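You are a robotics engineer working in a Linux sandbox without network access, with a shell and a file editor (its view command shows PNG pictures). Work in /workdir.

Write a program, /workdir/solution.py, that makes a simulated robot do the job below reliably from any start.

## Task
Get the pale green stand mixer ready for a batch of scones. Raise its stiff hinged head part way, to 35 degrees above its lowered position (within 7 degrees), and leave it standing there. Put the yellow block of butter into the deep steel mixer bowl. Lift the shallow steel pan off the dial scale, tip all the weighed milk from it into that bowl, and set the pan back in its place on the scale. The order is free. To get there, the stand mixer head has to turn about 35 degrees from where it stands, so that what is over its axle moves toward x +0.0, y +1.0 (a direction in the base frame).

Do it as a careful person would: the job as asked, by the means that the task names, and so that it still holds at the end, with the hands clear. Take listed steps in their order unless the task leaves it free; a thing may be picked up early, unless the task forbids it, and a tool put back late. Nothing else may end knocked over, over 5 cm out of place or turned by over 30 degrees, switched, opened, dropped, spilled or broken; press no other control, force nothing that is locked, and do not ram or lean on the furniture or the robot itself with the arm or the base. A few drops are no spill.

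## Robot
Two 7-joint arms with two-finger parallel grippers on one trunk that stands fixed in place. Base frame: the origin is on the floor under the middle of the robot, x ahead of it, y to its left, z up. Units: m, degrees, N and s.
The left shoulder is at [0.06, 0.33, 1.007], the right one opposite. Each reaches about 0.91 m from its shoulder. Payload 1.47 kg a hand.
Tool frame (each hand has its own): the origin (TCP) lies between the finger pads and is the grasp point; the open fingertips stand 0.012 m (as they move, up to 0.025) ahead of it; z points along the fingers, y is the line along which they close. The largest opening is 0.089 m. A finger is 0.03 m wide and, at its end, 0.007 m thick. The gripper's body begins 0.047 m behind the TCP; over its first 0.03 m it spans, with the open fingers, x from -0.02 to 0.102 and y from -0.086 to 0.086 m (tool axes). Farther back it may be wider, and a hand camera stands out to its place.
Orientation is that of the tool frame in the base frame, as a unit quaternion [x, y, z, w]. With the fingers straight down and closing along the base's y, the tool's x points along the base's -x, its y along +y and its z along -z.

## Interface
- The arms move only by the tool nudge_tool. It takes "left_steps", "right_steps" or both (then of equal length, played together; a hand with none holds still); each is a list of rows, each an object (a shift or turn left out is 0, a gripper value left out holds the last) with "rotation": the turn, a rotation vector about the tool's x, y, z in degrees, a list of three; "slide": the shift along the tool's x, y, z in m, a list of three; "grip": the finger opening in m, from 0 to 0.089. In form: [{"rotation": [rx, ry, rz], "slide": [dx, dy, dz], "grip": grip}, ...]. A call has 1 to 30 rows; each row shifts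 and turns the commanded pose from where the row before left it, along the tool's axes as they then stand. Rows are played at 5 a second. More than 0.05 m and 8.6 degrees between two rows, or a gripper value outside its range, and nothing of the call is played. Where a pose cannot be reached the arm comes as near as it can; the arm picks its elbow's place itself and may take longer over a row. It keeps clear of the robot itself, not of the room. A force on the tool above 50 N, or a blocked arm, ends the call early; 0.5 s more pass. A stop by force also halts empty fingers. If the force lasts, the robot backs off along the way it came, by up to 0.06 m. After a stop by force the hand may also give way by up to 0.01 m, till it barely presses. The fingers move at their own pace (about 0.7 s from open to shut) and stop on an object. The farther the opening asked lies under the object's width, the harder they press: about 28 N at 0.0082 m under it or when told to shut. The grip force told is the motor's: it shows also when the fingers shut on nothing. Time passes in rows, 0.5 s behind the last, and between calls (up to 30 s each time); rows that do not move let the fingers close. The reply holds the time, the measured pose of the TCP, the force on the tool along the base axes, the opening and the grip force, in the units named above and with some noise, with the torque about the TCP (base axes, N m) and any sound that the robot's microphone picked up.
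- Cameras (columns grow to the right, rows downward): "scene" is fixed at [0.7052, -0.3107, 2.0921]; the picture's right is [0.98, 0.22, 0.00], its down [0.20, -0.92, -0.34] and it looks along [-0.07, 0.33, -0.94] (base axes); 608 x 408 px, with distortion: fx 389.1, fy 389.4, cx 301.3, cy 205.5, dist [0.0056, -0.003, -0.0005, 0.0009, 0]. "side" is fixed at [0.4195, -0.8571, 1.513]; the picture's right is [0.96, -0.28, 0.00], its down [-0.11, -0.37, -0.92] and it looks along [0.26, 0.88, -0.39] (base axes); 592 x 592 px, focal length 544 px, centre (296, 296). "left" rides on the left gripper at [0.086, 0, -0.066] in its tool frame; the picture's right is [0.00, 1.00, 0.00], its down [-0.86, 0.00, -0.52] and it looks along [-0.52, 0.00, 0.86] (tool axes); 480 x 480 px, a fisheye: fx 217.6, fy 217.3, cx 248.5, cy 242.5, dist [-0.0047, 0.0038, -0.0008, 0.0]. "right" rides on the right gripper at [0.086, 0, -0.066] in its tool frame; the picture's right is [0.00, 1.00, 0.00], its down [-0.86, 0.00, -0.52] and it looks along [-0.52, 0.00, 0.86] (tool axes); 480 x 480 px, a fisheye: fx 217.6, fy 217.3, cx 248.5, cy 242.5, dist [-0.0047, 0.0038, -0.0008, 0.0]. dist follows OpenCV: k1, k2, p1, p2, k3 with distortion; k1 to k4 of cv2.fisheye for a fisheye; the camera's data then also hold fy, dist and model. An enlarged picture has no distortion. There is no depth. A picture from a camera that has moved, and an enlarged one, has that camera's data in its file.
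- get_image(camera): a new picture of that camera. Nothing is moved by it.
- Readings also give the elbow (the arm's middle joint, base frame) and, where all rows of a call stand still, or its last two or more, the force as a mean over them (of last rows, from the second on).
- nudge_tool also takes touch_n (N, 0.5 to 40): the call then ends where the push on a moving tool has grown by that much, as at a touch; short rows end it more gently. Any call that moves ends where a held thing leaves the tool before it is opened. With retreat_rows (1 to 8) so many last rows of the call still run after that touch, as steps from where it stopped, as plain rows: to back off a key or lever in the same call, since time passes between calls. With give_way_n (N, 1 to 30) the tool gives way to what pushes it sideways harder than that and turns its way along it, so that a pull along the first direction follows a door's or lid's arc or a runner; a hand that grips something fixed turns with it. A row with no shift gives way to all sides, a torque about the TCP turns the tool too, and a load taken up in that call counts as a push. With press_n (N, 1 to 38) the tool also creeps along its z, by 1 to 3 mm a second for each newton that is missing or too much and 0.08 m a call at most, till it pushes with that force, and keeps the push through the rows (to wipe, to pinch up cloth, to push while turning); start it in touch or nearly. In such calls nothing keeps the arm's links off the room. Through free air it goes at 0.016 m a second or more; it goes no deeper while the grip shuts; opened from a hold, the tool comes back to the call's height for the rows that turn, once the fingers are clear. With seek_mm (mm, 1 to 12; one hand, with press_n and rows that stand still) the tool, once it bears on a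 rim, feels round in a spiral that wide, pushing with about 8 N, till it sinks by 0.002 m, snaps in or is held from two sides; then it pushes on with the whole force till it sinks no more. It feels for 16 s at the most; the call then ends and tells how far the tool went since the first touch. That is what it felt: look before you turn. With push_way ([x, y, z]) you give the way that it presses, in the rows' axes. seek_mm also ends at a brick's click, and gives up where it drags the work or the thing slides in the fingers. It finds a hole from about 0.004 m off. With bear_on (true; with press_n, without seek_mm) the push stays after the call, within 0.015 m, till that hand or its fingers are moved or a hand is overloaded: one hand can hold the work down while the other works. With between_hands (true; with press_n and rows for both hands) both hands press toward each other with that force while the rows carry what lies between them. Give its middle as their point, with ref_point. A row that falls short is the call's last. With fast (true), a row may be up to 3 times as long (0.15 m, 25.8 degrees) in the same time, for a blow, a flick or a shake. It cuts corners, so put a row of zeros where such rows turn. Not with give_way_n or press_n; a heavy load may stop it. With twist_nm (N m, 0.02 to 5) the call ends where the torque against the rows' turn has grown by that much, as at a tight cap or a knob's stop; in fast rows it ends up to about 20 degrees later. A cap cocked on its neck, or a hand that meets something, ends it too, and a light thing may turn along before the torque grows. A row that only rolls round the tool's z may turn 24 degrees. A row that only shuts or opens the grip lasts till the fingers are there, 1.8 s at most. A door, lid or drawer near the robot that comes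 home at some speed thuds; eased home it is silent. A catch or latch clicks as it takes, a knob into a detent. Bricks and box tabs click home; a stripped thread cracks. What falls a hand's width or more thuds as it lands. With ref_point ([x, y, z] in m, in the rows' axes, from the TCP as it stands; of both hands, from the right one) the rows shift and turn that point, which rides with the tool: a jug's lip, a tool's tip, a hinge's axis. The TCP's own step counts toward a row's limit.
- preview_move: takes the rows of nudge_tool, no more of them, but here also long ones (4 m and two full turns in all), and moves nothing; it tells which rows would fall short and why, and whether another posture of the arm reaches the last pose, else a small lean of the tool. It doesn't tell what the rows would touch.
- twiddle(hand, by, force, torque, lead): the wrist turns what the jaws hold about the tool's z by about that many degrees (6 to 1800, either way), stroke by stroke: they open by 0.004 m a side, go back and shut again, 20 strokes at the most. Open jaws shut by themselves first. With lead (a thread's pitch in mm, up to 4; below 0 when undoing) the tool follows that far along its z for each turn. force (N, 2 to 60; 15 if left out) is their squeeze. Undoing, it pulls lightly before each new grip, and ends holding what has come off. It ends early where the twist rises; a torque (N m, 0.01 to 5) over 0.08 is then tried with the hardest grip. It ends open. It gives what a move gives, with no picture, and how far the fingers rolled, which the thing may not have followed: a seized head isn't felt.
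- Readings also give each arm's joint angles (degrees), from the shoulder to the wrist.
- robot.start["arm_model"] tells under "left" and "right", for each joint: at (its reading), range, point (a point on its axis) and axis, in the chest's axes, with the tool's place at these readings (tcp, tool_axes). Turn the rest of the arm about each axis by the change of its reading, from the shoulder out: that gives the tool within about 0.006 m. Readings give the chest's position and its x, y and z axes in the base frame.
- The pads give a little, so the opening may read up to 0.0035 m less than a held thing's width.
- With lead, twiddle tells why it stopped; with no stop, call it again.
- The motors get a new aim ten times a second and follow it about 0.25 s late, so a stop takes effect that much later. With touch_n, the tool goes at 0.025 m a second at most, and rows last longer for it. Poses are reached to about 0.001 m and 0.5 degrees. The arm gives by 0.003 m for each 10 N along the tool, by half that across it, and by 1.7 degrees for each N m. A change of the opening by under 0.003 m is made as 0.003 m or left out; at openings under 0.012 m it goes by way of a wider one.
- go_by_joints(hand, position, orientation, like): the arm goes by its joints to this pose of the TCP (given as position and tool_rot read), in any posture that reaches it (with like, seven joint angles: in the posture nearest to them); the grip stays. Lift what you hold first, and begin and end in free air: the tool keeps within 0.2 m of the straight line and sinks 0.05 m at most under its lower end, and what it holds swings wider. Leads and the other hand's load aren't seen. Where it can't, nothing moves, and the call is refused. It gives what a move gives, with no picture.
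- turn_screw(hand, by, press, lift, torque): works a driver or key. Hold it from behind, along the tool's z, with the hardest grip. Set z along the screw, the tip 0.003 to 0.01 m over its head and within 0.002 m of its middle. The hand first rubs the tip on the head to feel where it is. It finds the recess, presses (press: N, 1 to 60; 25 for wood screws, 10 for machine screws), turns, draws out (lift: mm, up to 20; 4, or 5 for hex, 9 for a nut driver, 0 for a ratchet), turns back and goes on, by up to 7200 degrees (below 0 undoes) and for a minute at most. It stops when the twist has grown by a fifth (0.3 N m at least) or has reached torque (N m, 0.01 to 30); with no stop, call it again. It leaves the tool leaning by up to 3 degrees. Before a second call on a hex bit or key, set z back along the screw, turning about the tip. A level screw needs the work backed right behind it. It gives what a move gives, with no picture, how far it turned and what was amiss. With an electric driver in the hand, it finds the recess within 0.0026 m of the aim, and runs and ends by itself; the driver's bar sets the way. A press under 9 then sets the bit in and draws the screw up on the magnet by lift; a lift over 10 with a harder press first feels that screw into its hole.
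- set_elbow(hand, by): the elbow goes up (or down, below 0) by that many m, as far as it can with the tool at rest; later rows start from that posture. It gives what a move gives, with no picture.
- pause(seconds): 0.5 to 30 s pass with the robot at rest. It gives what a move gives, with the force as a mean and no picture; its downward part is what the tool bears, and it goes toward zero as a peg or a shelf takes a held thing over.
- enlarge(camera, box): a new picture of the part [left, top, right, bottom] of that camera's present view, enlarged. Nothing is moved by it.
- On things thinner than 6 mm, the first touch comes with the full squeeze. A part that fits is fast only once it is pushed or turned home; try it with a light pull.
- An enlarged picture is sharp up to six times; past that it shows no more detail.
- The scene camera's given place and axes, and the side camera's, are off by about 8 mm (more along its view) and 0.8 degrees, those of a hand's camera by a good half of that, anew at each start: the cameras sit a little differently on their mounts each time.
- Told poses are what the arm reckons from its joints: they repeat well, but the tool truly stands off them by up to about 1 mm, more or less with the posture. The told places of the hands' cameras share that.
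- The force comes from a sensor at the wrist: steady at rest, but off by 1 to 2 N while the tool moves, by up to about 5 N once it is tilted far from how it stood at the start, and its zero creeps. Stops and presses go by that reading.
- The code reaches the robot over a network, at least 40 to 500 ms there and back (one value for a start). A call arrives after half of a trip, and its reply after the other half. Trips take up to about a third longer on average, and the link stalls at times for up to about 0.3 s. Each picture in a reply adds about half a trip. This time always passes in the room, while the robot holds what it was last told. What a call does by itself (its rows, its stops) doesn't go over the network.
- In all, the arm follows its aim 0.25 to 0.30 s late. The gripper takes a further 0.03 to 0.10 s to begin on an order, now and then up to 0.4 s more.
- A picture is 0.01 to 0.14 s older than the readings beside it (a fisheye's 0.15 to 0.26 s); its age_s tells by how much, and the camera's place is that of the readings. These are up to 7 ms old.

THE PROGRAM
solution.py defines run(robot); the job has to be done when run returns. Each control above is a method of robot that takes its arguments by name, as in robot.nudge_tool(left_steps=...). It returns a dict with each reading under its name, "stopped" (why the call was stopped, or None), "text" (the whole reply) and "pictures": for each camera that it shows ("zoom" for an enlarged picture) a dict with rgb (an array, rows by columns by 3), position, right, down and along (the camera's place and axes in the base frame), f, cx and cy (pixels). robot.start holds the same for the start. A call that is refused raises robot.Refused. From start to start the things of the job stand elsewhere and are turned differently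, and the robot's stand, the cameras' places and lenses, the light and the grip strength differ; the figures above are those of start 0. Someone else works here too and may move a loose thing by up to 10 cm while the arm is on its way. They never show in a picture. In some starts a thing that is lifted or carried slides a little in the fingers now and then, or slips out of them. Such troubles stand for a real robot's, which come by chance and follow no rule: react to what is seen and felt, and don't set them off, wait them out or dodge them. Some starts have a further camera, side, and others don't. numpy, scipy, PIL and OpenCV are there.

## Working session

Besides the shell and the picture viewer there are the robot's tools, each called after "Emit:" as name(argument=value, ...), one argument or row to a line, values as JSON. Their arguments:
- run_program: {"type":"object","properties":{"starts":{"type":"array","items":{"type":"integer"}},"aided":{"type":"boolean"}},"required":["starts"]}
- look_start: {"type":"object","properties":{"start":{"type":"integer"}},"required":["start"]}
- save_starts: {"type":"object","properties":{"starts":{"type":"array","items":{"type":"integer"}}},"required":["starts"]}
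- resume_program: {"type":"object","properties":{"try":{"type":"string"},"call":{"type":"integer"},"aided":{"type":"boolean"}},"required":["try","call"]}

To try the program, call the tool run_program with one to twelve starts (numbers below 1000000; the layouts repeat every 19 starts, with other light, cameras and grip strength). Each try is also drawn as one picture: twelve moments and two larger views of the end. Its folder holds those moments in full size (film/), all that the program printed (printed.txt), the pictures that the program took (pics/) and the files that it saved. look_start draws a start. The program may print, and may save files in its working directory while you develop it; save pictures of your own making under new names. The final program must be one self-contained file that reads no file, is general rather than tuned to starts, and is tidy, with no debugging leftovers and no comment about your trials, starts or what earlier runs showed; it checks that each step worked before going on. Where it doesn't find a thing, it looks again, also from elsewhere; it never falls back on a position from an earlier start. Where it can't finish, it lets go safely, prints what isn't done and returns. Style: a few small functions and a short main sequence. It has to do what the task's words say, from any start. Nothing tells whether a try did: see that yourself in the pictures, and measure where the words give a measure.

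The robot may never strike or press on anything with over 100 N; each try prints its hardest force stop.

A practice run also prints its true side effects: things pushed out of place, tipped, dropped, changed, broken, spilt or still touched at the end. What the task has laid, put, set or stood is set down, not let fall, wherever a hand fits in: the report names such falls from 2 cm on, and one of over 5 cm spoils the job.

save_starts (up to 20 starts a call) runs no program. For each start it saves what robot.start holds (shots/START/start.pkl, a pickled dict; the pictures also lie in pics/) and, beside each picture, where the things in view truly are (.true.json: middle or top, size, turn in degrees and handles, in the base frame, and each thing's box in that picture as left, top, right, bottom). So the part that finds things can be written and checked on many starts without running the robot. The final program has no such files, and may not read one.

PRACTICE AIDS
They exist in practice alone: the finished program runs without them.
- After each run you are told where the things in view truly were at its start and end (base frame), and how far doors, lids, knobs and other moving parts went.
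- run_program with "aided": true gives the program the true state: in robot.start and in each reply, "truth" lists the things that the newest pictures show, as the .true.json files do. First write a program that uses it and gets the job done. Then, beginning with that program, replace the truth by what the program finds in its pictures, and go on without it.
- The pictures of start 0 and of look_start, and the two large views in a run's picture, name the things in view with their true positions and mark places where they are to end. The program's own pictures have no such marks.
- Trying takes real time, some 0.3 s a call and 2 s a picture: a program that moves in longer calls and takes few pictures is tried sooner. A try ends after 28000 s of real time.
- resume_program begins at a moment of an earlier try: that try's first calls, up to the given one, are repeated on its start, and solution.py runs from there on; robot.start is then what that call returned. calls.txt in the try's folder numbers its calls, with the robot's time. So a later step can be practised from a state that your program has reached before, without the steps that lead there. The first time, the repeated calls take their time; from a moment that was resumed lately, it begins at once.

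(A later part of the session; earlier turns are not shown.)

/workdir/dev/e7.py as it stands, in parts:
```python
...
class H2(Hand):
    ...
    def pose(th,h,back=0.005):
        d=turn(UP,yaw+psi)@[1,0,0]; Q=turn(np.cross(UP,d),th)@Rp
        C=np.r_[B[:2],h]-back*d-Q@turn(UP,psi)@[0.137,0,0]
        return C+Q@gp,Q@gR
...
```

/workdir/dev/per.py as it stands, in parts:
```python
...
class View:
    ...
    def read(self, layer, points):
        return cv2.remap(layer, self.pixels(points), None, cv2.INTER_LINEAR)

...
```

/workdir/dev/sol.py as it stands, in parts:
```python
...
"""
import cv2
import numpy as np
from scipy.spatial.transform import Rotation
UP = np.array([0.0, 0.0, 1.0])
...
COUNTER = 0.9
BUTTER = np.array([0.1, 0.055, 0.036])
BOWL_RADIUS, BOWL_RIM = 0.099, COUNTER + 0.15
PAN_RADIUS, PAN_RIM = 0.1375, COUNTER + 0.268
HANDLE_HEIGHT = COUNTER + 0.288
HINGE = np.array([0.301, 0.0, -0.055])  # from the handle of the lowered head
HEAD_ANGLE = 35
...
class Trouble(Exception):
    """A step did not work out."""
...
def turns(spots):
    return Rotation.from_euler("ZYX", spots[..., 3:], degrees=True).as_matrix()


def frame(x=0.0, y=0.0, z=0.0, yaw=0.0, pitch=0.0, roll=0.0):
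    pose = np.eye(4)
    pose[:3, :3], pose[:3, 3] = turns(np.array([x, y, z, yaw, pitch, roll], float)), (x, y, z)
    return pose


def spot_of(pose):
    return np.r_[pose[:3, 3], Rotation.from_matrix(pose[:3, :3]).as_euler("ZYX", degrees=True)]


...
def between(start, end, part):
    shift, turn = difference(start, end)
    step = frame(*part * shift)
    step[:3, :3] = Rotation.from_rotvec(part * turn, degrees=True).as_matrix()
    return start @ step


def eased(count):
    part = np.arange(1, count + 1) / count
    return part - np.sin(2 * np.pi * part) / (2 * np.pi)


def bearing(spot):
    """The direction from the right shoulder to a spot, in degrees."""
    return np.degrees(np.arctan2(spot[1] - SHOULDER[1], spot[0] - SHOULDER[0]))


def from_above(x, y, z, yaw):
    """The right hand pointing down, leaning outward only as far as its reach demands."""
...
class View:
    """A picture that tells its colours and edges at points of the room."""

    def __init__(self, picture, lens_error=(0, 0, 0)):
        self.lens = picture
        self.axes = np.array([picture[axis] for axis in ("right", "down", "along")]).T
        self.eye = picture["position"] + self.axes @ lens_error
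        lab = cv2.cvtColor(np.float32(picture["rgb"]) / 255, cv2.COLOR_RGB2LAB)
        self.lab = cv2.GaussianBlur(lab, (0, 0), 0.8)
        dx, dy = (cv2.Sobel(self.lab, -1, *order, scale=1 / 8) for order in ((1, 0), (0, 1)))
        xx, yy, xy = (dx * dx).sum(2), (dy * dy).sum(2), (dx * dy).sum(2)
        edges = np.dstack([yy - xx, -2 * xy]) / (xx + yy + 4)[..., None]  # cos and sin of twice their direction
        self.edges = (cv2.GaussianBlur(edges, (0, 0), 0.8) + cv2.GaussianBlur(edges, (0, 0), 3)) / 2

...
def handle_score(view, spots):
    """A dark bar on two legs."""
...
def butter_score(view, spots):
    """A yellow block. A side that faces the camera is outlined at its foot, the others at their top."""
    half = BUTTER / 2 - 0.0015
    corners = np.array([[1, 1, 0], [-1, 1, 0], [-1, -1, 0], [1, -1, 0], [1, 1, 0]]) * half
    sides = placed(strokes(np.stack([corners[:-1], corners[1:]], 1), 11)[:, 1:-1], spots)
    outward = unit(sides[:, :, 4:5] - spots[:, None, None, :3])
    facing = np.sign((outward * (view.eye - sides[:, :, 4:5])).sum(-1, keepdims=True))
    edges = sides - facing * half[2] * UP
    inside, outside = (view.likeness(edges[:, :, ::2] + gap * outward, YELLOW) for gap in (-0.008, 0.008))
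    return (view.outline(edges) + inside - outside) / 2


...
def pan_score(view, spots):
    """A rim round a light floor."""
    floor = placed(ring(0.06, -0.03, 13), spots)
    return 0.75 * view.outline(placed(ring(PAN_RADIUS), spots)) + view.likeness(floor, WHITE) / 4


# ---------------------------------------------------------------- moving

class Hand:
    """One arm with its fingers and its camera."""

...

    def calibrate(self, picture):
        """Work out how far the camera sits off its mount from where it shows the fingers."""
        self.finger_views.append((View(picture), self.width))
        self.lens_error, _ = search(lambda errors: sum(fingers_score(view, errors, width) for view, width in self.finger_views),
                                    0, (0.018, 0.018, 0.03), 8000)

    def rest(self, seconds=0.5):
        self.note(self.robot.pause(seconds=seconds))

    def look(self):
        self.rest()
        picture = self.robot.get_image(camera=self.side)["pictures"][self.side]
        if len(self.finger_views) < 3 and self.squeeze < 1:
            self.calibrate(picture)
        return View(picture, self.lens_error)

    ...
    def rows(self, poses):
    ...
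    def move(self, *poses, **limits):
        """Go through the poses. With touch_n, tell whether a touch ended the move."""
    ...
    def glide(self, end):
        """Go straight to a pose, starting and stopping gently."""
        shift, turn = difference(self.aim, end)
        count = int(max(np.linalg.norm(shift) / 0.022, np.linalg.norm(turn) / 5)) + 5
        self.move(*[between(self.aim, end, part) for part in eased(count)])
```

```bash
cd /workdir && python3 - <<'E'
s=open('dev/sol.py').read()
s=s.replace('import cv2\n','from collections import namedtuple\n\nimport cv2\n',1)
s=s.replace('''    def __init__(self, picture, lens_error=(0, 0, 0)):
        self.lens = picture
        self.axes = np.array([picture[axis] for axis in ("right", "down", "along")]).T
        self.eye = picture["position"] + self.axes @ lens_error
''','''    def __init__(self, picture, lens_error=(0, 0, 0), origin=np.eye(4)):
        self.lens = picture
        self.axes = origin[:3, :3].T @ np.array([picture[axis] for axis in ("right", "down", "along")]).T
        self.eye = origin[:3, :3].T @ (picture["position"] - origin[:3, 3]) + self.axes @ lens_error
''')
s=s.replace('''    def look(self):
        self.rest()
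''','''    def look(self, origin=np.eye(4)):
        self.rest()
''').replace("return View(picture, self.lens_error)","return View(picture, self.lens_error, origin)")
s=s.replace("count = int(max(np.linalg.norm(shift) / 0.022, np.linalg.norm(turn) / 5)) + 5","count = min(30, int(max(np.linalg.norm(shift) / 0.02, np.linalg.norm(turn) / 5)) + 6)")
s=s.replace('''

# ---------------------------------------------------------------- moving
''','''

# Of each thing: its height, how far from a guess to seek it, and the least score that counts as seen.
Thing = namedtuple("Thing", "name score height reach least")
HEAD = Thing("mixer head", head_score, COUNTER + 0.287, (0.06, 0.06, 0, 180, 0, 0), 0.5)
HANDLE = Thing("handle", handle_score, HEAD.height, (0.06, 0.06, 0.005, 0, 0, 0), 0.48)
BUTTER = Thing("butter", butter_score, COUNTER + 0.018, (0.05, 0.05, 0, 20, 0, 0), 0.36)
BOWL = Thing("bowl", bowl_score, COUNTER + 0.15, (0.14, 0.14, 0, 0, 0, 0), 0.38)
PAN = Thing("pan", pan_score, COUNTER + 0.268, (0.06, 0.06, 0.01, 0, 0, 0), 0.28)


def find(view, thing, guess, reach=None):
    """The spot of a thing near a guess, or None."""
    spot, score = search(lambda spots: thing.score(view, spots), guess, reach or thing.reach)
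    return spot if score > thing.least else None


# ---------------------------------------------------------------- moving
''')
s=s.replace('''BUTTER = np.array([0.1, 0.055, 0.036])
BOWL_RADIUS, BOWL_RIM = 0.099, COUNTER + 0.15
PAN_RADIUS, PAN_RIM = 0.1375, COUNTER + 0.268
HANDLE_HEIGHT = COUNTER + 0.288
''','''BUTTER_SIZE = np.array([0.1, 0.055, 0.036])
BOWL_RADIUS, PAN_RADIUS = 0.099, 0.1375
''').replace("half = BUTTER / 2","half = BUTTER_SIZE / 2")
s=s.replace('''    def calibrate(self''','''    @property
    def holding(self):
        return self.squeeze > 1.5 and self.width > 0.003

    def calibrate(self''')
s+='''

STANDBY = from_above(0.42, -0.3, 1.2, 30)
LOOKOUTS = from_above(0.33, -0.4, 1.25, 90), from_above(0.5, -0.15, 1.25, 30), STANDBY


def locate(hand, thing):
    """Seek a thing all over the counter: with the fixed cameras, else with the hand out of their way and looking itself."""
    robot = hand.robot
    middle, reach = (0.65, 0, thing.height, 0, 0, 0), (0.4, 0.6, 0, 180 if thing.reach[3] else 0, 0, 0)
    for lookout in (None, *LOOKOUTS):
        if lookout is not None:
            hand.glide(lookout)
        for camera in ("scene",) if lookout is None else ("scene", hand.side, "side"):
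            if camera in robot.start["pictures"]:
                view = hand.look() if camera == hand.side else View(robot.get_image(camera=camera)["pictures"][camera])
                spot, score = search(lambda spots: thing.score(view, spots), np.array(middle), reach, 32000)
                if score > max(thing.least, 0.45):
                    return spot
    raise Trouble(f"the {thing.name} is nowhere to be seen")


def home_in(hand, thing, spot, approach, gaps):
    """Close in on a thing, fixing its spot anew at each gap. Back off and start over if it has moved."""
    for _ in range(5):
        for gap in gaps:
            if gap == gaps[0]:
                hand.glide(approach(spot, gap))
            elif hand.move(approach(spot, gap), touch_n=5):
                break
            seen = find(hand.look(), thing, spot)
            if gap == gaps[0] and seen is None:
                raise Trouble(f"the {thing.name} is not where it was")
            if seen is None or np.linalg.norm(seen[:2] - spot[:2]) > 0.015 or abs(seen[3] - spot[3]) > 6:
                spot = seen if gap == gaps[0] else spot
                break
            spot = seen
        else:
            return spot
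    raise Trouble(f"the {thing.name} cannot be approached")


# ---------------------------------------------------------------- the mixer head

HANDLE_GRIP = frame(-0.006, 0.013, 0, -145, 0, -90)


def swung(handle, angle):
    """The handle's pose with the head raised by an angle."""
    return frame(*handle) @ frame(*HINGE, pitch=angle) @ frame(*-HINGE)


def before_handle(handle, gap):
    return frame(z=gap / 2) @ frame(*handle) @ HANDLE_GRIP @ frame(z=-gap)


def swing_head(hand, handle, angle):
    """Take the handle loosely between the fingers, swing it from its angle to the wanted one, and measure the result."""
    hand.glide(swung(handle, angle) @ HANDLE_GRIP @ frame(z=-0.06))
    try:
        if not hand.move(swung(handle, angle) @ HANDLE_GRIP, touch_n=8):
            hand.grip(0.02)
            sweep = HEAD_ANGLE - angle + np.sign(HEAD_ANGLE - angle)  # one degree takes up the play
            hand.move(*[swung(handle, angle + part * sweep) @ HANDLE_GRIP for part in eased(24)])
    finally:
        hand.grip(0.05)
        hand.glide(hand.aim @ frame(z=-0.06))
    angles = np.arange(-2, 52, 0.25)
    scores = handle_score(hand.look(), np.array([spot_of(swung(handle, angle)) for angle in angles]))
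    return angles[scores.argmax()] if scores.max() > 0.3 else 0.0


def raise_head(hand, scout):
    handle, angle = locate(scout, HEAD), 0.0
    hand.grip(0.05)
    hand.glide(before_handle(handle, 0.13) @ frame(0.045, 0, -0.065))
    try:
        handle = home_in(hand, HANDLE, handle, before_handle, (0.13, 0.08))
        for _ in range(3):
            angle = swing_head(hand, handle, angle)
            if abs(angle - HEAD_ANGLE) < 3:
                return
        raise Trouble(f"the head stands at {angle:.0f} degrees")
    finally:
        hand.glide(hand.aim @ frame(0.045, 0, -0.14))
        hand.glide(hand.home)


# ---------------------------------------------------------------- the butter

def over_butter(butter, gap):
    x, y, z = (frame(*butter) @ [-0.015, 0, 0.008, 1])[:3]
    return from_above(x, y, z + gap, butter[3])


def over_bowl(bowl, gap):
    """Set back from the bowl's axis, so that the camera fits in too."""
    x, y, z = (frame(*bowl[:3], bearing(bowl)) @ [-0.023, 0, 0, 1])[:3]
    return from_above(x, y, z + gap, bearing(bowl))


def roomier_way(butter, bowl, pan):
    """Of the two ways round that the hand can take the butter, the one with room for its camera."""
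    def merit(yaw):
        camera = (frame(*butter[:3], yaw) @ [0.095, 0, 0, 1])[:2]
        room = min(np.linalg.norm(camera - bowl[:2]) - 0.14, np.linalg.norm(camera - pan[:2]) - 0.15, 0.04)
        return room - abs(yaw - 30) / 10000
    return max((yaw for yaw in butter[3] + np.arange(-360, 361, 180) if abs(yaw - 30) < 140), key=merit)


def rise(hand):
    x, y, z, yaw = spot_of(hand.aim)[:4]
    hand.move(*[from_above(x, y, z + part * (1.15 - z), yaw) for part in eased(14)])


def take_butter(hand, butter):
    """Butter is soft: the fingers close in small steps, only until they hold."""
    hand.grip(0.089)
    butter = home_in(hand, BUTTER, butter, over_butter, (0.19, 0.04, 0))
    for width in BUTTER_SIZE[1] + 0.0084 - 0.0031 * np.arange(6):
        hand.grip(width)
        if hand.squeeze > 3:
            break
    rise(hand)
    if not hand.holding:
        raise Trouble("the butter is not in the hand")
    return butter


def set_down(hand, approach, spot, lowest):
    """Lower what the hand holds until it is borne, and tell at which gap."""
    hand.move(*[approach(spot, gap) for gap in np.linspace(hand.aim[2, 3] - approach(spot, 0)[2, 3], lowest, 8)[1:]], touch_n=3)
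    return hand.pose[2, 3] - approach(spot, 0)[2, 3]


def lay_in_bowl(hand, bowl):
    for _ in range(3):
        bowl = home_in(hand, BOWL, bowl, over_bowl, (0.11, 0.045))
        if set_down(hand, over_bowl, bowl, -0.12) < -0.072:
            hand.grip(0.066)
            return bowl
        rise(hand)
    raise Trouble("the way into the bowl is blocked")


def put_butter(hand):
    bowl, butter, pan = (locate(hand, thing) for thing in (BOWL, BUTTER, PAN))
    if np.linalg.norm(butter[:2] - bowl[:2]) < 0.07:
        return
    butter[3] = roomier_way(butter, bowl, pan)
    hand.glide(STANDBY)
    try:
        butter = take_butter(hand, butter)
        bowl = lay_in_bowl(hand, bowl)
        rise(hand)
        if find(hand.look(), BUTTER, bowl - [0, 0, 0.11, 0, 0, 0], (0.05, 0.05, 0.02, 90, 0, 0)) is None:
            raise Trouble("the butter is not seen in the bowl")
    finally:
        if hand.holding:
            rise(hand)
            hand.glide(over_butter(butter, 0.19))
            set_down(hand, over_butter, butter, -0.003)
            hand.grip(0.075)
        rise(hand)
        hand.glide(STANDBY)


# ---------------------------------------------------------------- the milk

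PAN_GRIP = frame(-0.131, 0, -0.005, pitch=46) @ frame(yaw=90, roll=90)
POUR_WAY, POUR_TILT = 85, 68
LIP = frame(yaw=55) @ frame(x=PAN_RADIUS)


def before_pan(pan, gap):
    return frame(z=1.75 * max(gap - 0.06, 0)) @ frame(*pan) @ PAN_GRIP @ frame(z=-gap)


def pouring(bowl, tilt):
    """The pan's pose with its lip over the middle of the bowl; the lip sinks as the pan tilts."""
    height = np.interp(tilt, (0, 10, 35), (0.15, 0.06, 0.018))
    return frame(*bowl[:2], bowl[2] + height, POUR_WAY) @ frame(x=-0.005, pitch=tilt) @ np.linalg.inv(LIP)


def grip_on_pan(hand):
    """The hand's pose as seen from the pan, which may have slid in the fingers."""
    if not hand.holding:
        raise Trouble("the pan is not in the hand")
    view, pinch = hand.look(hand.pose @ np.linalg.inv(PAN_GRIP)), PAN_GRIP[:3, 3]

    def middles(slides):
        return np.c_[slides[:, :3] + pinch - turns(slides) @ pinch, slides[:, 3:]]

    slide, score = search(lambda slides: pan_score(view, middles(slides)), 0, (0.015, 0, 0.006, 18, 12, 18), 30000)
    return np.linalg.inv(frame(*middles(slide[None])[0])) @ PAN_GRIP if score > PAN.least else PAN_GRIP


def take_pan(hand, pan):
    hand.grip(0.04)
    pan = home_in(hand, PAN, pan, before_pan, (0.1, 0.06, 0))
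    for width in (0.025, 0.018, 0.013, 0):
        hand.grip(width)
    return pan


def tip_pan(hand, bowl):
    grip = grip_on_pan(hand)
    bowl = home_in(hand, BOWL, bowl, lambda bowl, gap: frame(0, gap, gap) @ pouring(bowl, 0) @ grip, (0.035,))
    grip = grip_on_pan(hand)
    hand.move(*[between(hand.aim, pouring(bowl, 10) @ grip, part) for part in eased(18)])
    try:
        hand.move(*[pouring(bowl, 10 + part * (POUR_TILT - 10)) @ grip for part in eased(30)])
        grip = grip_on_pan(hand)
        if (hand.pose @ np.linalg.inv(grip))[2, 2] > np.cos(np.radians(POUR_TILT - 5)):
            hand.glide(pouring(bowl, POUR_TILT) @ grip)
        hand.rest(2)
    finally:
        tilt = np.degrees(np.arccos((hand.aim @ np.linalg.inv(grip))[2, 2]))
        hand.move(*[pouring(bowl, (1 - part) * tilt) @ grip for part in eased(20)])


def return_pan(hand, place):
    """Set the pan down in its place, let go and draw the hand back."""
    for _ in range(2 if hand.holding else 0):
        grip = grip_on_pan(hand)
        hand.glide(frame(z=0.04) @ frame(*place) @ grip)
    hand.rest()
    load = hand.load
    if hand.holding:
        hand.move(frame(z=-0.006) @ frame(*place) @ grip, touch_n=3)
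    hand.grip(0.04)
    hand.glide(hand.aim @ frame(z=-0.06))
    hand.glide(before_pan(place, 0.1))
    return load


def pour_milk(hand):
    bowl, pan = (locate(hand, thing) for thing in (BOWL, PAN))
    pan[3] = bearing(pan) + 10
    try:
        place = take_pan(hand, pan)
        try:
            hand.glide(frame(z=0.04) @ hand.aim)
            hand.rest()
            full = hand.load
            tip_pan(hand, bowl)
        finally:
            empty = return_pan(hand, place)
        print("poured", full - empty, find(hand.look(), PAN, place, (0.04, 0.04, 0.015, 0, 8, 8)) - place)
    finally:
        hand.glide(STANDBY)


def attempt(name, job, *hands):
    for _ in range(3):
        try:
            return job(*hands)
        except (Trouble, hands[0].robot.Refused) as trouble:
            why = trouble
            print(name, why)
    print(f"Not done: {name} ({why})")


def run(robot):
    left, right = Hand(robot, "left"), Hand(robot, "right")
    attempt("raising the mixer head", raise_head, left, right)
    attempt("putting the butter into the bowl", put_butter, right)
    attempt("pouring the milk into the bowl", pour_milk, right)
'''
open('dev/sol.py','w').write(s)
E
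cat > dev/tail.py <<'E'


# ---- development logging
import builtins, pickle, sys, traceback
OUT = open('out.txt', 'w'); LOG = []; NOW = dict(truth={}, t=0)
np.set_printoptions(precision=3, suppress=True, linewidth=200)
def say(*a): builtins.print('%6.1f' % NOW['t'], *a, file=OUT, flush=True)
def print(*a): say('PRINT', *a); builtins.print(*a)
def caller(): return '<'.join(f.name for f in traceback.extract_stack()[::-1] if f.name in STEPS)[:60]
STEPS = {k for k, v in list(globals().items()) if callable(v) and getattr(v, '__module__', 0) == __name__} - {'run', 'attempt', 'search', 'say', 'caller', 'print'}
class Spy:
    def __init__(s, robot): s.robot = robot; s.start = robot.start; s.Refused = robot.Refused; s.last = {}; s.see(robot.start)
    def see(s, r):
        NOW['t'] = r.get('t', NOW['t'])
        if 'right_position' in r: NOW['r'] = r
        for t in r.get('truth', []):
            n = t['name']; NOW['truth'][n] = t
            if n in ('butter', 'mixer bowl', 'scale pan', 'stand mixer') and 'right_position' in r:
                c = np.array(t['centre']); p = np.array(r['right_position']); held = r['right_gripper_force'] > 1.5 and np.linalg.norm(c - p) < (0.17 if n == 'scale pan' else .06) and n in ('butter', 'scale pan')
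                v = (c - p) @ Rotation.from_quat(r['right_tool_rot']).as_matrix() if held else c
                if n in s.last and s.last[n][0] == held and np.linalg.norm(v - s.last[n][1]) > 0.004: say('  **', n, 'in hand' if held else 'world', s.last[n][1], '->', v, 'yaw', t['yaw'], 'tilt', t.get('tilt'), 'tcp', p)
                s.last[n] = held, v
    def __getattr__(s, name):
        def call(**kw):
            r = getattr(s.robot, name)(**kw); s.see(r)
            if name == 'nudge_tool':
                h = 'left' if 'left_steps' in kw else 'right'; rows = kw[h + '_steps']
                say('  ', caller(), len(rows), rows[0].get('grip', ''), 'at', r[h + '_position'], 'F', r[h + '_contact_force'], 'w', r[h + '_width'], r[h + '_gripper_force'], 'q', np.round(r[h + '_joint angles']).astype(int).tolist(), r['stopped'] or '', 'SHORT' * ('short' in r['text']), [l for l in r['text'].split('\n') if 'sound' in l or 'heard' in l] or '')
            if name == 'get_image': LOG.append(dict(tag=caller(), cam=r['pictures'][kw['camera']], truth=dict(NOW['truth']), r={k: v for k, v in NOW['r'].items() if k not in ('pictures', 'truth', 'text')}, t=NOW['t']))
            return r
        return call
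def true_spot(name):
    T = NOW['truth']
    try:
        if name in ('mixer head', 'handle'):
            h = T['stand mixer head']; b = np.cross(h['axis'], UP); return np.r_[h['handles'][0], np.degrees(np.arctan2(b[1], b[0]))]
        t = T[{'butter': 'butter', 'bowl': 'mixer bowl', 'pan': 'scale pan'}[name]]; c = np.array(t['centre']); a = np.radians(t['yaw'])
        if name == 'bowl': return np.r_[c + [-.0185 * np.cos(a), -.0185 * np.sin(a), .075], 0]
        return np.r_[c + [0, 0, .021 * (name == 'pan')], t['yaw']]
    except KeyError: return np.zeros(4)
_search = search
def search(score, centre, reach, *a):
    x, sc = _search(score, centre, reach, *a); f = sys._getframe(1); thing = f.f_locals.get('thing')
    if thing:
        e = (x[:4] - true_spot(thing.name)) * [1000, 1000, 1000, 1]; e[3] = (e[3] + 90) % 180 - 90 if thing.name not in ('pan', 'bowl') else 0
        say('SEE', caller(), thing.name, x, 'err', e.round(1), 'score %.2f' % sc)
    else: say('FIT', f.f_code.co_name, x * ([1000] * 3 + [1] * (len(x) - 3)), 'score %.2f' % sc, NOW['truth'].get('scale pan', {}).get('tilt'))
    if LOG: LOG[-1].setdefault('fits', []).append((thing and thing.name, x, sc))
    return x, sc
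_run = run
def run(robot):
    try: _run(Spy(robot))
    except Exception: say(traceback.format_exc()); raise
    finally: pickle.dump(LOG, open('log.pkl', 'wb'))
E
cat dev/sol.py dev/tail.py > solution.py; python3 -c "import solution"; rm -f out.txt
```

```text
(no output)
```

Emit:
run_program(
  starts=[0],
  aided=true,
)

```text
start 0: the program ran to its end; ended at 351 s after 193 calls; force stops 0; side effects: none; picture: runs/011_start0/film.png
truly, at the start (base frame, m): stand mixer head middle [0.544, 0.33, 1.186], turned to -0.0 degrees (shut 0.0, open 50.0); butter middle [0.726, -0.314, 0.918], turned 32.0 degrees; mixer bowl middle [0.528, 0.027, 0.975], turned -178.0 degrees; scale pan middle [0.872, -0.038, 1.147], turned -180.0 degrees; stand mixer speed dial middle [0.617, 0.405, 1.189], turned to 0.0 degrees (shut 0.0, open 120.0); stand mixer beater middle [0.545, 0.25, 1.032], turned to 0.0 degrees (shut 0.0, open 180.0); stand mixer middle [0.545, 0.32, 1.013], turned 0.0 degrees
truly, at the end (base frame, m): stand mixer head middle [0.544, 0.33, 1.186], turned to -0.0 degrees (shut 0.0, open 50.0); butter middle [0.54, 0.023, 0.941], turned 36.0 degrees; mixer bowl middle [0.528, 0.027, 0.975], turned -178.0 degrees; scale pan middle [0.868, -0.039, 1.147], turned -179.0 degrees; stand mixer speed dial middle [0.617, 0.405, 1.189], turned to 0.0 degrees (shut 0.0, open 120.0); stand mixer beater middle [0.545, 0.25, 1.032], turned to 0.0 degrees (shut 0.0, open 180.0); stand mixer middle [0.545, 0.32, 1.013], turned 0.0 degrees
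truly, parts that move: stand mixer head turns from 0 (shut) to 50 (open) degrees: -0 at the start, -0 to -0 on the way, -0 at the end; stand mixer speed dial turns from 0 (shut) to 120 (open) degrees: 0 at the start, 0 to 0 on the way, 0 at the end; stand mixer beater turns from 0 (shut) to 180 (open) degrees: 0 at the start, 0 to 0 on the way, 0 at the end; dial scale needle turns from -60 (shut) to 380 (open) degrees: 9 at the start, -16 to 9 on the way, -0 at the end; dial scale cradle slides from -2 (shut) to 16 (open) mm: 0.4 at the start, -0.7 to 0.4 on the way, -0 at the end; first aid box door turns from 0 (shut) to 110 (open) degrees: 0 at the start, 0 to 0 on the way, 0 at the end
raising the mixer head the handle cannot be approached
raising the mixer head the handle cannot be approached
raising the mixer head the handle cannot be approached
Not done: raising the mixer head (the handle cannot be approached)
poured 1.2000000000000002 [-0.008 -0.     0.004  0.    -0.074  0.003]
```

```bash
cd /workdir && cut -c1-230 runs/011*/out.txt
```

```text
   0.0 FIT calibrate [ 3.307 -1.568  5.411] score 0.49 0
   0.0 FIT calibrate [ 1.327 -1.943  6.343] score 0.65 0
   0.0 SEE locate<raise_head mixer head [ 0.544  0.129  1.187 90.074  0.     0.   ] err [  0.4 -24.9  -1.    0.1] score 0.80
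   2.4    raise_head 3 0.05 at [0.3278, 0.3298, 1.2293] F [0.0, -0.1, 0.0] w 0.0499 0.0 q [87, -51, -33, 97, -31, 125, -134]   
   8.9    raise_head 30  at [0.39, 0.0131, 1.249] F [0.1, 0.2, 1.2] w 0.0499 0.1 q [49, -9, 25, 112, -78, 97, 5]   
  11.2    raise_head 8  at [0.3976, -0.0256, 1.2511] F [-0.2, -0.5, 1.4] w 0.0499 0.0 q [52, 10, 29, 96, -87, 116, 16]   
  13.6    home_in<raise_head 9  at [0.4255, 0.0479, 1.2517] F [-0.2, -0.8, 1.0] w 0.0499 0.1 q [46, -4, 24, 111, -84, 104, 18]   
  14.7 FIT calibrate [ 3.325 -1.78   5.075] score 1.01 0
  14.7 SEE find<home_in<raise_head handle [ 0.545  0.154  1.187 90.074  0.     0.   ] err [ 0.6 -0.3 -0.7  0.1] score 0.64
  17.4    home_in<raise_head 7  at [0.4254, 0.0735, 1.2525] F [0.1, -0.7, 0.8] w 0.0499 0.1 q [45, -9, 23, 116, -83, 101, 18]   
  18.4 FIT calibrate [ 3.304 -1.899  4.852] score 1.51 0
  18.4 SEE find<home_in<raise_head handle [ 0.546  0.157  1.187 90.074  0.     0.   ] err [ 2.3  2.9 -1.4  0.1] score 0.58
  22.1    home_in<raise_head 2  at [0.4678, 0.1042, 1.2267] F [-0.1, -0.2, 1.0] w 0.0499 0.1 q [42, -10, 18, 121, -86, 94, 21]   
  23.1 SEE find<home_in<raise_head handle [ 0.56   0.174  1.182 90.074  0.     0.   ] err [16.2 19.9 -5.7  0.1] score 0.52
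  25.9    home_in<raise_head 8  at [0.4269, 0.0766, 1.2521] F [0.1, -0.1, 1.0] w 0.0499 0.1 q [44, -9, 23, 116, -83, 100, 18]   
  26.9 SEE find<home_in<raise_head handle [ 0.546  0.157  1.186 90.074  0.     0.   ] err [ 1.9  2.8 -1.5  0.1] score 0.59
  30.2    home_in<raise_head 2  at [0.4676, 0.1049, 1.226] F [-0.1, -0.3, 1.1] w 0.0499 0.1 q [41, -10, 19, 121, -85, 93, 21]   
  31.3 SEE find<home_in<raise_head handle [ 0.561  0.175  1.182 90.074  0.     0.   ] err [16.7 21.3 -5.9  0.1] score 0.52
  34.0    home_in<raise_head 8  at [0.4262, 0.0756, 1.2518] F [0.2, 0.1, 1.1] w 0.0499 0.0 q [44, -9, 24, 116, -83, 101, 18]   
  35.1 SEE find<home_in<raise_head handle [ 0.546  0.156  1.187 90.074  0.     0.   ] err [ 1.6  2.4 -1.3  0.1] score 0.59
  38.4    home_in<raise_head 2  at [0.4676, 0.1053, 1.2268] F [0.5, -0.4, 1.3] w 0.0499 0.0 q [40, -10, 19, 121, -85, 93, 21]   
  39.5 SEE find<home_in<raise_head handle [ 0.561  0.175  1.182 90.074  0.     0.   ] err [16.9 21.4 -6.2  0.1] score 0.51
  42.2    home_in<raise_head 8  at [0.4256, 0.0751, 1.2521] F [-0.1, -0.3, 1.0] w 0.0499 0.0 q [43, -10, 24, 116, -83, 100, 18]   
  43.3 SEE find<home_in<raise_head handle [ 0.545  0.155  1.187 90.074  0.     0.   ] err [ 1.3  1.1 -1.4  0.1] score 0.61
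  46.7    home_in<raise_head 2  at [0.4669, 0.1041, 1.2263] F [0.1, -0.2, 0.4] w 0.0499 0.0 q [40, -10, 20, 121, -85, 93, 21]   
  47.7 SEE find<home_in<raise_head handle [ 0.561  0.176  1.182 90.074  0.     0.   ] err [17.1 21.5 -5.9  0.1] score 0.52
  51.6    raise_head 13  at [0.3782, -0.0134, 1.2252] F [0.4, -0.1, 1.0] w 0.0499 0.1 q [50, 8, 32, 103, -84, 117, 21]   
  58.2    raise_head 30  at [0.3335, 0.292, 1.2289] F [0.6, 0.3, -0.2] w 0.0499 0.0 q [82, -55, -27, 107, -32, 112, -121]   
  60.4    raise_head 8  at [0.3287, 0.329, 1.2295] F [0.3, 0.0, 0.1] w 0.0499 0.1 q [86, -51, -32, 97, -31, 124, -134]   
  60.4 PRINT raising the mixer head the handle cannot be approached
  60.4 SEE locate<raise_head mixer head [ 0.544  0.129  1.187 90.026  0.     0.   ] err [  0.1 -25.   -1.    0. ] score 0.80
  62.1    raise_head 3 0.05 at [0.3287, 0.329, 1.2294] F [0.4, 0.2, 0.1] w 0.0499 0.1 q [86, -51, -32, 97, -31, 124, -134]   
  68.8    raise_head 30  at [0.3875, 0.0123, 1.248] F [0.1, -0.3, 0.9] w 0.0499 0.1 q [49, -9, 26, 112, -78, 97, 5]   
  71.0    raise_head 8  at [0.3946, -0.0255, 1.2508] F [0.4, -0.3, 1.1] w 0.0499 0.0 q [52, 10, 29, 97, -87, 116, 17]   
  73.4    home_in<raise_head 9  at [0.4252, 0.048, 1.2515] F [0.0, -0.4, 1.0] w 0.0499 0.1 q [46, -4, 25, 111, -84, 104, 18]   
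  74.5 SEE find<home_in<raise_head handle [ 0.544  0.152  1.188 90.026  0.     0.   ] err [-0.1 -1.6  0.   0. ] score 0.62
  77.0    home_in<raise_head 7  at [0.4238, 0.0726, 1.2526] F [0.1, -0.1, 0.9] w 0.0499 0.0 q [45, -9, 23, 116, -83, 101, 18]   
  78.0 SEE find<home_in<raise_head handle [ 0.545  0.156  1.186 90.026  0.     0.   ] err [ 1.3  2.  -1.7  0. ] score 0.61
  81.5    home_in<raise_head 2  at [0.4673, 0.1042, 1.2266] F [-0.2, -0.3, 1.0] w 0.0499 0.2 q [41, -10, 19, 121, -85, 93, 21]   
  82.6 SEE find<home_in<raise_head handle [ 0.56   0.174  1.182 90.026  0.     0.   ] err [16.4 20.4 -5.5  0. ] score 0.52
  85.3    home_in<raise_head 8  at [0.4259, 0.0739, 1.2508] F [0.4, -0.2, 1.1] w 0.0499 0.1 q [44, -9, 24, 116, -83, 101, 18]   
  86.3 SEE find<home_in<raise_head handle [ 0.546  0.156  1.187 90.026  0.     0.   ] err [ 1.5  2.  -1.4  0. ] score 0.61
  89.7    home_in<raise_head 2  at [0.4669, 0.1045, 1.2263] F [0.1, -0.6, 1.0] w 0.0499 0.1 q [41, -10, 19, 121, -85, 93, 21]   
  90.8 SEE find<home_in<raise_head handle [ 0.56   0.175  1.182 90.026  0.     0.   ] err [16.3 20.9 -5.7  0. ] score 0.53
  93.4    home_in<raise_head 8  at [0.4262, 0.0754, 1.2526] F [0.4, -0.3, 1.2] w 0.0499 0.0 q [44, -10, 24, 116, -83, 100, 18]   
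  94.5 SEE find<home_in<raise_head handle [ 0.546  0.157  1.186 90.026  0.     0.   ] err [ 2.   2.7 -2.1  0. ] score 0.61
  97.9    home_in<raise_head 2  at [0.467, 0.1049, 1.2256] F [0.2, 0.1, 1.4] w 0.0499 0.1 q [40, -10, 20, 121, -85, 93, 21]   
  98.9 SEE find<home_in<raise_head handle [ 0.561  0.175  1.182 90.026  0.     0.   ] err [16.8 21.5 -5.9  0. ] score 0.52
 101.6    home_in<raise_head 8  at [0.427, 0.0766, 1.2511] F [0.9, -0.2, 1.4] w 0.0499 0.0 q [43, -10, 24, 116, -83, 100, 18]   
 102.7 SEE find<home_in<raise_head handle [ 0.546  0.157  1.186 90.026  0.     0.   ] err [ 2.2  2.9 -1.7  0. ] score 0.60
 106.0    home_in<raise_head 2  at [0.4676, 0.105, 1.2256] F [0.1, -0.6, 1.3] w 0.0499 0.0 q [40, -10, 20, 121, -85, 93, 21]   
 107.0 SEE find<home_in<raise_head handle [ 0.56   0.173  1.183 90.026  0.     0.   ] err [15.8 19.2 -5.2  0. ] score 0.52
 110.7    raise_head 13  at [0.3788, -0.013, 1.226] F [0.3, -0.3, 1.3] w 0.0499 0.0 q [50, 7, 33, 103, -84, 117, 21]   
 117.3    raise_head 30  at [0.3333, 0.2933, 1.2293] F [0.8, 0.2, 0.4] w 0.0499 0.0 q [83, -55, -27, 106, -32, 112, -121]   
 119.5    raise_head 8  at [0.3278, 0.3299, 1.2295] F [0.6, 0.0, 0.1] w 0.0499 0.1 q [86, -51, -32, 97, -31, 124, -134]   
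 119.5 PRINT raising the mixer head the handle cannot be approached
 119.5 SEE locate<raise_head mixer head [ 0.545  0.129  1.187 90.071  0.     0.   ] err [  0.6 -24.8  -1.    0.1] score 0.80
 121.2    raise_head 3 0.05 at [0.3278, 0.3299, 1.2295] F [0.5, 0.1, 0.3] w 0.0499 0.0 q [86, -51, -32, 97, -31, 124, -134]   
 127.9    raise_head 30  at [0.3901, 0.0133, 1.2488] F [0.0, -0.3, 1.4] w 0.0499 0.1 q [50, -9, 24, 112, -78, 97, 5]   
 130.1    raise_head 8  at [0.3975, -0.0255, 1.2517] F [0.6, -0.3, 1.2] w 0.0499 0.1 q [53, 10, 28, 96, -87, 116, 17]   
 132.5    home_in<raise_head 9  at [0.4256, 0.0484, 1.2515] F [0.6, -0.4, 1.5] w 0.0499 0.0 q [47, -4, 24, 111, -84, 104, 18]   
 133.6 SEE find<home_in<raise_head handle [ 0.544  0.153  1.188 90.071  0.     0.   ] err [-0.1 -1.4 -0.   0.1] score 0.61
 136.0    home_in<raise_head 7  at [0.4246, 0.072, 1.2531] F [0.4, 0.0, 1.1] w 0.0499 0.0 q [46, -9, 22, 115, -83, 101, 18]   
 137.1 SEE find<home_in<raise_head handle [ 0.546  0.157  1.186 90.071  0.     0.   ] err [ 2.1  3.1 -1.8  0.1] score 0.60
 140.6    home_in<raise_head 2  at [0.4677, 0.1053, 1.2264] F [0.5, -0.1, 1.1] w 0.0499 0.0 q [42, -10, 18, 120, -85, 94, 21]   
 141.7 SEE find<home_in<raise_head handle [ 0.559  0.171  1.183 90.071  0.     0.   ] err [15.5 17.1 -4.6  0.1] score 0.51
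 144.4    home_in<raise_head 8  at [0.4263, 0.0761, 1.2513] F [0.5, -0.2, 1.3] w 0.0499 0.1 q [45, -9, 22, 116, -83, 101, 18]   
 145.4 SEE find<home_in<raise_head handle [ 0.545  0.155  1.187 90.071  0.     0.   ] err [ 1.5  0.9 -0.9  0.1] score 0.59
 148.7    home_in<raise_head 2  at [0.4668, 0.1034, 1.2261] F [0.7, -0.2, 1.1] w 0.0499 0.1 q [42, -10, 18, 121, -85, 93, 21]   
 149.8 SEE find<home_in<raise_head handle [ 0.56   0.174  1.182 90.071  0.     0.   ] err [16.2 19.8 -5.6  0.1] score 0.52
 152.4    home_in<raise_head 8  at [0.4264, 0.0737, 1.2526] F [0.4, -0.1, 1.0] w 0.0499 0.0 q [45, -9, 23, 116, -83, 101, 18]   
 153.5 SEE find<home_in<raise_head handle [ 0.545  0.156  1.187 90.071  0.     0.   ] err [ 1.3  1.5 -1.2  0.1] score 0.59
 156.8    home_in<raise_head 2  at [0.467, 0.1037, 1.2267] F [0.2, -0.1, 1.2] w 0.0499 0.0 q [41, -10, 19, 120, -85, 93, 21]   
 157.9 SEE find<home_in<raise_head handle [ 0.56   0.174  1.182 90.071  0.     0.   ] err [16.4 20.2 -5.9  0.1] score 0.54
 160.6    home_in<raise_head 8  at [0.4259, 0.0748, 1.252] F [0.5, 0.0, 1.3] w 0.0499 0.1 q [44, -9, 24, 116, -83, 101, 18]   
 161.7 SEE find<home_in<raise_head handle [ 0.546  0.157  1.186 90.071  0.     0.   ] err [ 1.5  2.5 -1.5  0.1] score 0.61
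 165.1    home_in<raise_head 2  at [0.4669, 0.1052, 1.2256] F [0.2, -0.1, 0.6] w 0.0499 0.0 q [41, -10, 19, 121, -85, 93, 21]   
 166.1 SEE find<home_in<raise_head handle [ 0.561  0.176  1.182 90.071  0.     0.   ] err [16.7 21.7 -6.   0.1] score 0.52
 169.9    raise_head 13  at [0.3782, -0.0125, 1.2262] F [0.6, 0.0, 1.1] w 0.0499 0.0 q [51, 7, 32, 103, -84, 117, 21]   
 176.7    raise_head 30  at [0.3321, 0.2929, 1.2293] F [0.9, -0.1, 0.2] w 0.0499 0.2 q [83, -55, -27, 106, -32, 113, -121]   
 178.8    raise_head 8  at [0.3265, 0.3295, 1.2293] F [0.5, 0.4, -0.2] w 0.0499 0.0 q [86, -51, -32, 97, -31, 125, -134]   
 178.8 PRINT raising the mixer head the handle cannot be approached
 178.8 PRINT Not done: raising the mixer head (the handle cannot be approached)
 178.8 SEE locate<put_butter bowl [0.549 0.009 1.05  0.    0.    0.   ] err [  2.3 -18.2   0.    0. ] score 0.68
 178.8 SEE locate<put_butter butter [   0.728   -0.332    0.918 -147.873    0.       0.   ] err [  2.  -17.8   0.    0.1] score 0.81
 178.8 SEE locate<put_butter pan [ 0.875 -0.05   1.168  0.     0.     0.   ] err [  3.3 -12.2   0.    0. ] score 0.67
 186.8    put_butter 30  at [0.4103, -0.3034, 1.203] F [-0.2, 0.0, -0.2] w 0.0887 0.0 q [27, -20, -16, 96, -6, 102, -36]   
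 189.0    put_butter 8  at [0.4201, -0.3001, 1.1995] F [0.1, 0.2, -0.3] w 0.0887 0.0 q [24, -18, -14, 95, -4, 102, -21]   
 190.2    take_butter<put_butter 3 0.089 at [0.4201, -0.3001, 1.1996] F [0.0, 0.2, -0.4] w 0.0887 0.0 q [24, -18, -14, 95, -4, 102, -21]   
 195.0    home_in<take_butter<put_butter 21  at [0.715, -0.341, 1.1162] F [-0.1, 0.3, -0.3] w 0.0887 0.0 q [12, 31, -23, 56, 13, 82, -38]   
 196.1 FIT calibrate [ 1.256 -1.769  6.264] score 1.01 0
 196.1 SEE find<home_in<take_butter<put_butter butter [ 0.726 -0.314  0.918 32.027  0.     0.   ] err [-0.5  0.   0.   0. ] score 0.79
 198.3    home_in<take_butter<put_butter 6  at [0.7128, -0.3221, 1.1155] F [0.4, 0.0, -0.4] w 0.0887 0.0 q [13, 31, -22, 55, 12, 83, -36]   
 199.4 FIT calibrate [ 1.259 -1.647  6.255] score 1.36 0
 199.4 SEE find<home_in<take_butter<put_butter butter [ 0.725 -0.314  0.918 32.117  0.     0.   ] err [-0.6  0.4  0.   0.1] score 0.82
 206.5    home_in<take_butter<put_butter 4  at [0.7129, -0.3218, 0.966] F [0.1, 0.0, -0.4] w 0.0887 0.1 q [12, 40, -20, 62, 12, 79, -38]   
 207.5 SEE find<home_in<take_butter<put_butter butter [ 0.726 -0.312  0.918 31.871  0.     0.   ] err [ 0.2  1.6  0.  -0.1] score 0.75
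 210.0    home_in<take_butter<put_butter 2  at [0.7129, -0.3198, 0.9259] F [0.1, 0.1, -0.2] w 0.0887 0.0 q [12, 41, -19, 67, 13, 74, -38]   
 211.1 SEE find<home_in<take_butter<put_butter butter [ 0.726 -0.313  0.918 31.685  0.     0.   ] err [ 0.1  1.5  0.  -0.3] score 0.61
 213.0    take_butter<put_butter 3 0.0634 at [0.713, -0.32, 0.9262] F [0.2, -0.1, -0.2] w 0.0629 0.1 q [12, 41, -19, 67, 13, 74, -38]   
 214.2    take_butter<put_butter 3 0.0603 at [0.713, -0.32, 0.9262] F [0.0, -0.1, -0.4] w 0.0601 0.0 q [12, 41, -19, 67, 13, 74, -38]   
 215.3    take_butter<put_butter 3 0.0572 at [0.7131, -0.3202, 0.9263] F [0.4, -0.5, 0.0] w 0.0573 0.3 q [12, 41, -19, 67, 13, 74, -38]   
 216.5    take_butter<put_butter 3 0.054099999999999995 at [0.7132, -0.3205, 0.9266] F [0.8, -1.1, 0.2] w 0.0542 1.1 q [12, 41, -19, 67, 13, 74, -37]   
 217.9    take_butter<put_butter 3 0.051 at [0.713, -0.3195, 0.9268] F [-0.8, -0.3, 0.7] w 0.0524 5.0 q [13, 41, -19, 67, 13, 74, -37]   
 221.3    rise<take_butter<put_butter 14  at [0.7131, -0.3202, 1.15] F [0.0, -0.1, -2.5] w 0.0524 4.7 q [14, 28, -22, 56, 12, 81, -36]   
 226.7    home_in<lay_in_bowl<put_butter 24  at [0.5306, -0.0028, 1.1597] F [0.5, 0.2, -2.7] w 0.0524 5.8 q [42, 24, -11, 54, 4, 99, -2]   
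 227.8 SEE find<home_in<lay_in_bowl<put_butter bowl [0.544 0.026 1.05  0.    0.    0.   ] err [-2.2 -1.6  0.   0. ] score 0.52
 230.1    home_in<lay_in_bowl<put_butter 6  at [0.5258, 0.012, 1.1609] F [-0.1, 0.3, -1.9] w 0.0524 5.2 q [42, 24, -10, 54, 4, 98, -2]   
 231.2 SEE find<home_in<lay_in_bowl<put_butter bowl [0.545 0.027 1.05  0.    0.    0.   ] err [-1.6 -0.9  0.   0. ] score 0.51
 234.7    home_in<lay_in_bowl<put_butter 2  at [0.526, 0.0129, 1.0943] F [0.0, 0.4, -2.3] w 0.0524 4.8 q [46, 23, -13, 66, 5, 91, -3]   
 235.8 SEE find<home_in<lay_in_bowl<put_butter bowl [0.545 0.027 1.05  0.    0.    0.   ] err [-1.5 -0.5  0.   0. ] score 0.59
 242.8    set_down<lay_in_bowl<put_butter 7  at [0.5263, 0.0138, 0.9514] F [-0.6, 0.1, -2.2] w 0.0524 5.1 q [46, 23, -12, 90, 5, 68, -3] stopped in row 7 (right hand): the force on the tool changed by as much as was asked; the com
 244.2    lay_in_bowl<put_butter 3 0.066 at [0.5264, 0.0136, 0.9522] F [0.1, 0.3, -0.4] w 0.0663 0.0 q [46, 22, -12, 90, 5, 68, -3]   
 247.6    rise<put_butter 14  at [0.5259, 0.0125, 1.1508] F [0.0, 0.0, -0.3] w 0.0663 0.1 q [43, 24, -10, 56, 4, 98, -2]   
 248.7 SEE find<put_butter butter [ 0.539  0.024  0.943 34.842  0.     0.   ] err [-0.5  0.8  1.8 -1.2] score 0.74
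 252.4    rise<put_butter 14  at [0.5259, 0.0125, 1.1498] F [0.5, 0.2, -0.4] w 0.0663 0.1 q [43, 24, -10, 56, 4, 97, -2]   
 257.4    put_butter 22  at [0.4199, -0.3001, 1.1989] F [-0.7, 0.1, 0.1] w 0.0663 0.0 q [34, -19, -22, 95, -7, 102, -18]   
 257.4 SEE locate<pour_milk bowl [0.549 0.011 1.05  0.    0.    0.   ] err [  2.7 -16.6   0.    0. ] score 0.65
 257.4 SEE locate<pour_milk pan [ 0.875 -0.05   1.168  0.     0.     0.   ] err [  3.3 -12.2   0.    0. ] score 0.67
 259.8    take_pan<pour_milk 3 0.04 at [0.4201, -0.3002, 1.1988] F [0.2, 0.1, -0.1] w 0.0403 0.0 q [34, -18, -22, 95, -6, 102, -18]   
 265.4    home_in<take_pan<pour_milk 25  at [0.702, -0.1478, 1.3038] F [0.6, -0.6, -0.5] w 0.0403 0.0 q [28, 17, -23, 59, 23, 64, -112]   
 266.5 SEE find<home_in<take_pan<pour_milk pan [ 0.867 -0.037  1.173 28.941  0.     0.   ] err [-4.9  1.3  5.1  0. ] score 0.57
 268.6    home_in<take_pan<pour_milk 6  at [0.6904, -0.1335, 1.3101] F [0.3, -0.3, -0.3] w 0.0403 0.0 q [31, 15, -22, 61, 20, 62, -110]   
 269.7 SEE find<home_in<take_pan<pour_milk pan [ 0.867 -0.037  1.173 28.941  0.     0.   ] err [-5.   1.1  4.6  0. ] score 0.58
 274.7    home_in<take_pan<pour_milk 3  at [0.716, -0.121, 1.2106] F [0.7, -0.4, -0.4] w 0.0403 0.0 q [36, 14, -24, 80, 23, 46, -114]   
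 275.8 SEE find<home_in<take_pan<pour_milk pan [ 0.87  -0.038  1.17  28.941  0.     0.   ] err [-1.6  0.5  2.5  0. ] score 0.58
 279.5    home_in<take_pan<pour_milk 2  at [0.7555, -0.1001, 1.1662] F [1.0, -0.8, -0.3] w 0.0403 0.1 q [33, 24, -22, 74, 26, 43, -116]   
 280.6 SEE find<home_in<take_pan<pour_milk pan [ 0.871 -0.037  1.169 28.941  0.     0.   ] err [-0.9  0.9  0.6  0. ] score 0.51
 282.3    take_pan<pour_milk 3 0.025 at [0.7556, -0.1006, 1.1659] F [0.8, -0.5, -0.2] w 0.0251 0.1 q [33, 24, -22, 74, 26, 43, -116]   
 283.7    take_pan<pour_milk 3 0.018 at [0.7556, -0.1005, 1.1659] F [0.8, -0.4, -0.1] w 0.0183 0.1 q [33, 24, -22, 74, 26, 43, -116]   
 285.2    take_pan<pour_milk 3 0.013 at [0.7556, -0.1005, 1.1659] F [0.9, -0.4, -0.2] w 0.0133 0.0 q [33, 24, -22, 74, 26, 43, -116]   
 287.4    take_pan<pour_milk 3 0.0 at [0.7553, -0.1006, 1.1666] F [0.8, -0.4, -0.6] w 0.0065 27.9 q [33, 24, -22, 72, 26, 45, -115]   
 289.6    pour_milk 8  at [0.755, -0.1007, 1.2063] F [0.4, -0.6, -3.5] w 0.0065 27.8 q [31, 25, -22, 65, 25, 50, -113]   
 291.7 FIT grip_on_pan [ 5.568  0.    -4.541 -1.39  -4.358  1.131] score 0.52 3
 298.1    home_in<tip_pan<pour_milk 23  at [0.4201, -0.1642, 1.2342] F [0.5, -0.6, -3.4] w 0.0065 27.6 q [38, -41, -10, 124, -6, 57, -92]   
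 299.2 SEE find<home_in<tip_pan<pour_milk bowl [0.546 0.032 1.05  0.    0.    0.   ] err [-0.4  4.4  0.   0. ] score 0.47
 301.5    home_in<tip_pan<pour_milk 7  at [0.4156, -0.1438, 1.2351] F [0.6, 0.2, -3.9] w 0.0065 28.4 q [38, -40, -7, 124, -6, 56, -89]   
 302.6 SEE find<home_in<tip_pan<pour_milk bowl [0.545 0.032 1.05  0.    0.    0.   ] err [-1.3  4.1  0.   0. ] score 0.50
 304.0 FIT grip_on_pan [ 3.135  0.    -1.42  -1.418 -3.845  1.458] score 0.54 1
 308.6    tip_pan<pour_milk 18  at [0.4175, -0.1744, 1.1445] F [0.3, -0.2, -3.8] w 0.0065 27.6 q [34, -44, -6, 138, -13, 51, -91]   
 315.2    tip_pan<pour_milk 30  at [0.4275, -0.0463, 1.2647] F [0.0, -0.3, -2.6] w 0.0065 27.1 q [40, 13, 30, 67, -58, 121, -94]   
 316.3 FIT grip_on_pan [ 1.646  0.     0.059 -0.774 -4.576  1.031] score 0.51 68
 323.9    tip_pan<pour_milk 20  at [0.4175, -0.1764, 1.1949] F [0.7, -0.2, -2.8] w 0.0065 27.3 q [35, -45, -9, 133, -5, 52, -93]   
 325.0 FIT grip_on_pan [11.017  0.    -6.    -1.167 -5.059  0.939] score 0.52 1
 330.5    return_pan<pour_milk 22  at [0.747, -0.1072, 1.2111] F [0.6, -0.4, -2.7] w 0.0065 27.9 q [29, 28, -22, 58, 23, 59, -112]   
 331.6 FIT grip_on_pan [ 5.709  0.    -5.11  -1.794 -4.849  1.11 ] score 0.49 1
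 333.8    return_pan<pour_milk 6  at [0.7524, -0.103, 1.2088] F [0.7, -0.1, -2.6] w 0.0065 27.4 q [28, 30, -21, 55, 24, 60, -113]   
 337.3    return_pan<pour_milk 2  at [0.7517, -0.1026, 1.1652] F [0.8, -0.2, -0.6] w 0.0065 28.4 q [30, 26, -21, 69, 24, 50, -116]   
 338.9    return_pan<pour_milk 3 0.04 at [0.7521, -0.103, 1.1636] F [0.9, -0.1, -0.3] w 0.04 0.0 q [30, 26, -20, 68, 24, 51, -116]   
 341.1    return_pan<pour_milk 8  at [0.7192, -0.1218, 1.2105] F [0.4, -0.1, -0.2] w 0.04 0.1 q [31, 19, -21, 70, 21, 55, -115]   
 343.7    return_pan<pour_milk 10  at [0.6954, -0.1337, 1.3058] F [0.6, -0.3, -0.6] w 0.04 0.1 q [29, 16, -21, 60, 20, 63, -110]   
 344.8 SEE find<pour_milk pan [ 0.864 -0.038  1.173 28.941 -0.074  0.003] err [-4.5  1.5  4.8  0. ] score 0.46
 344.8 PRINT poured 1.2000000000000002 [-0.008 -0.     0.004  0.    -0.074  0.003]
 350.7    pour_milk 25  at [0.4192, -0.299, 1.1991] F [0.5, 0.3, -0.4] w 0.04 0.0 q [36, -19, -22, 96, -8, 102, -17]   
```

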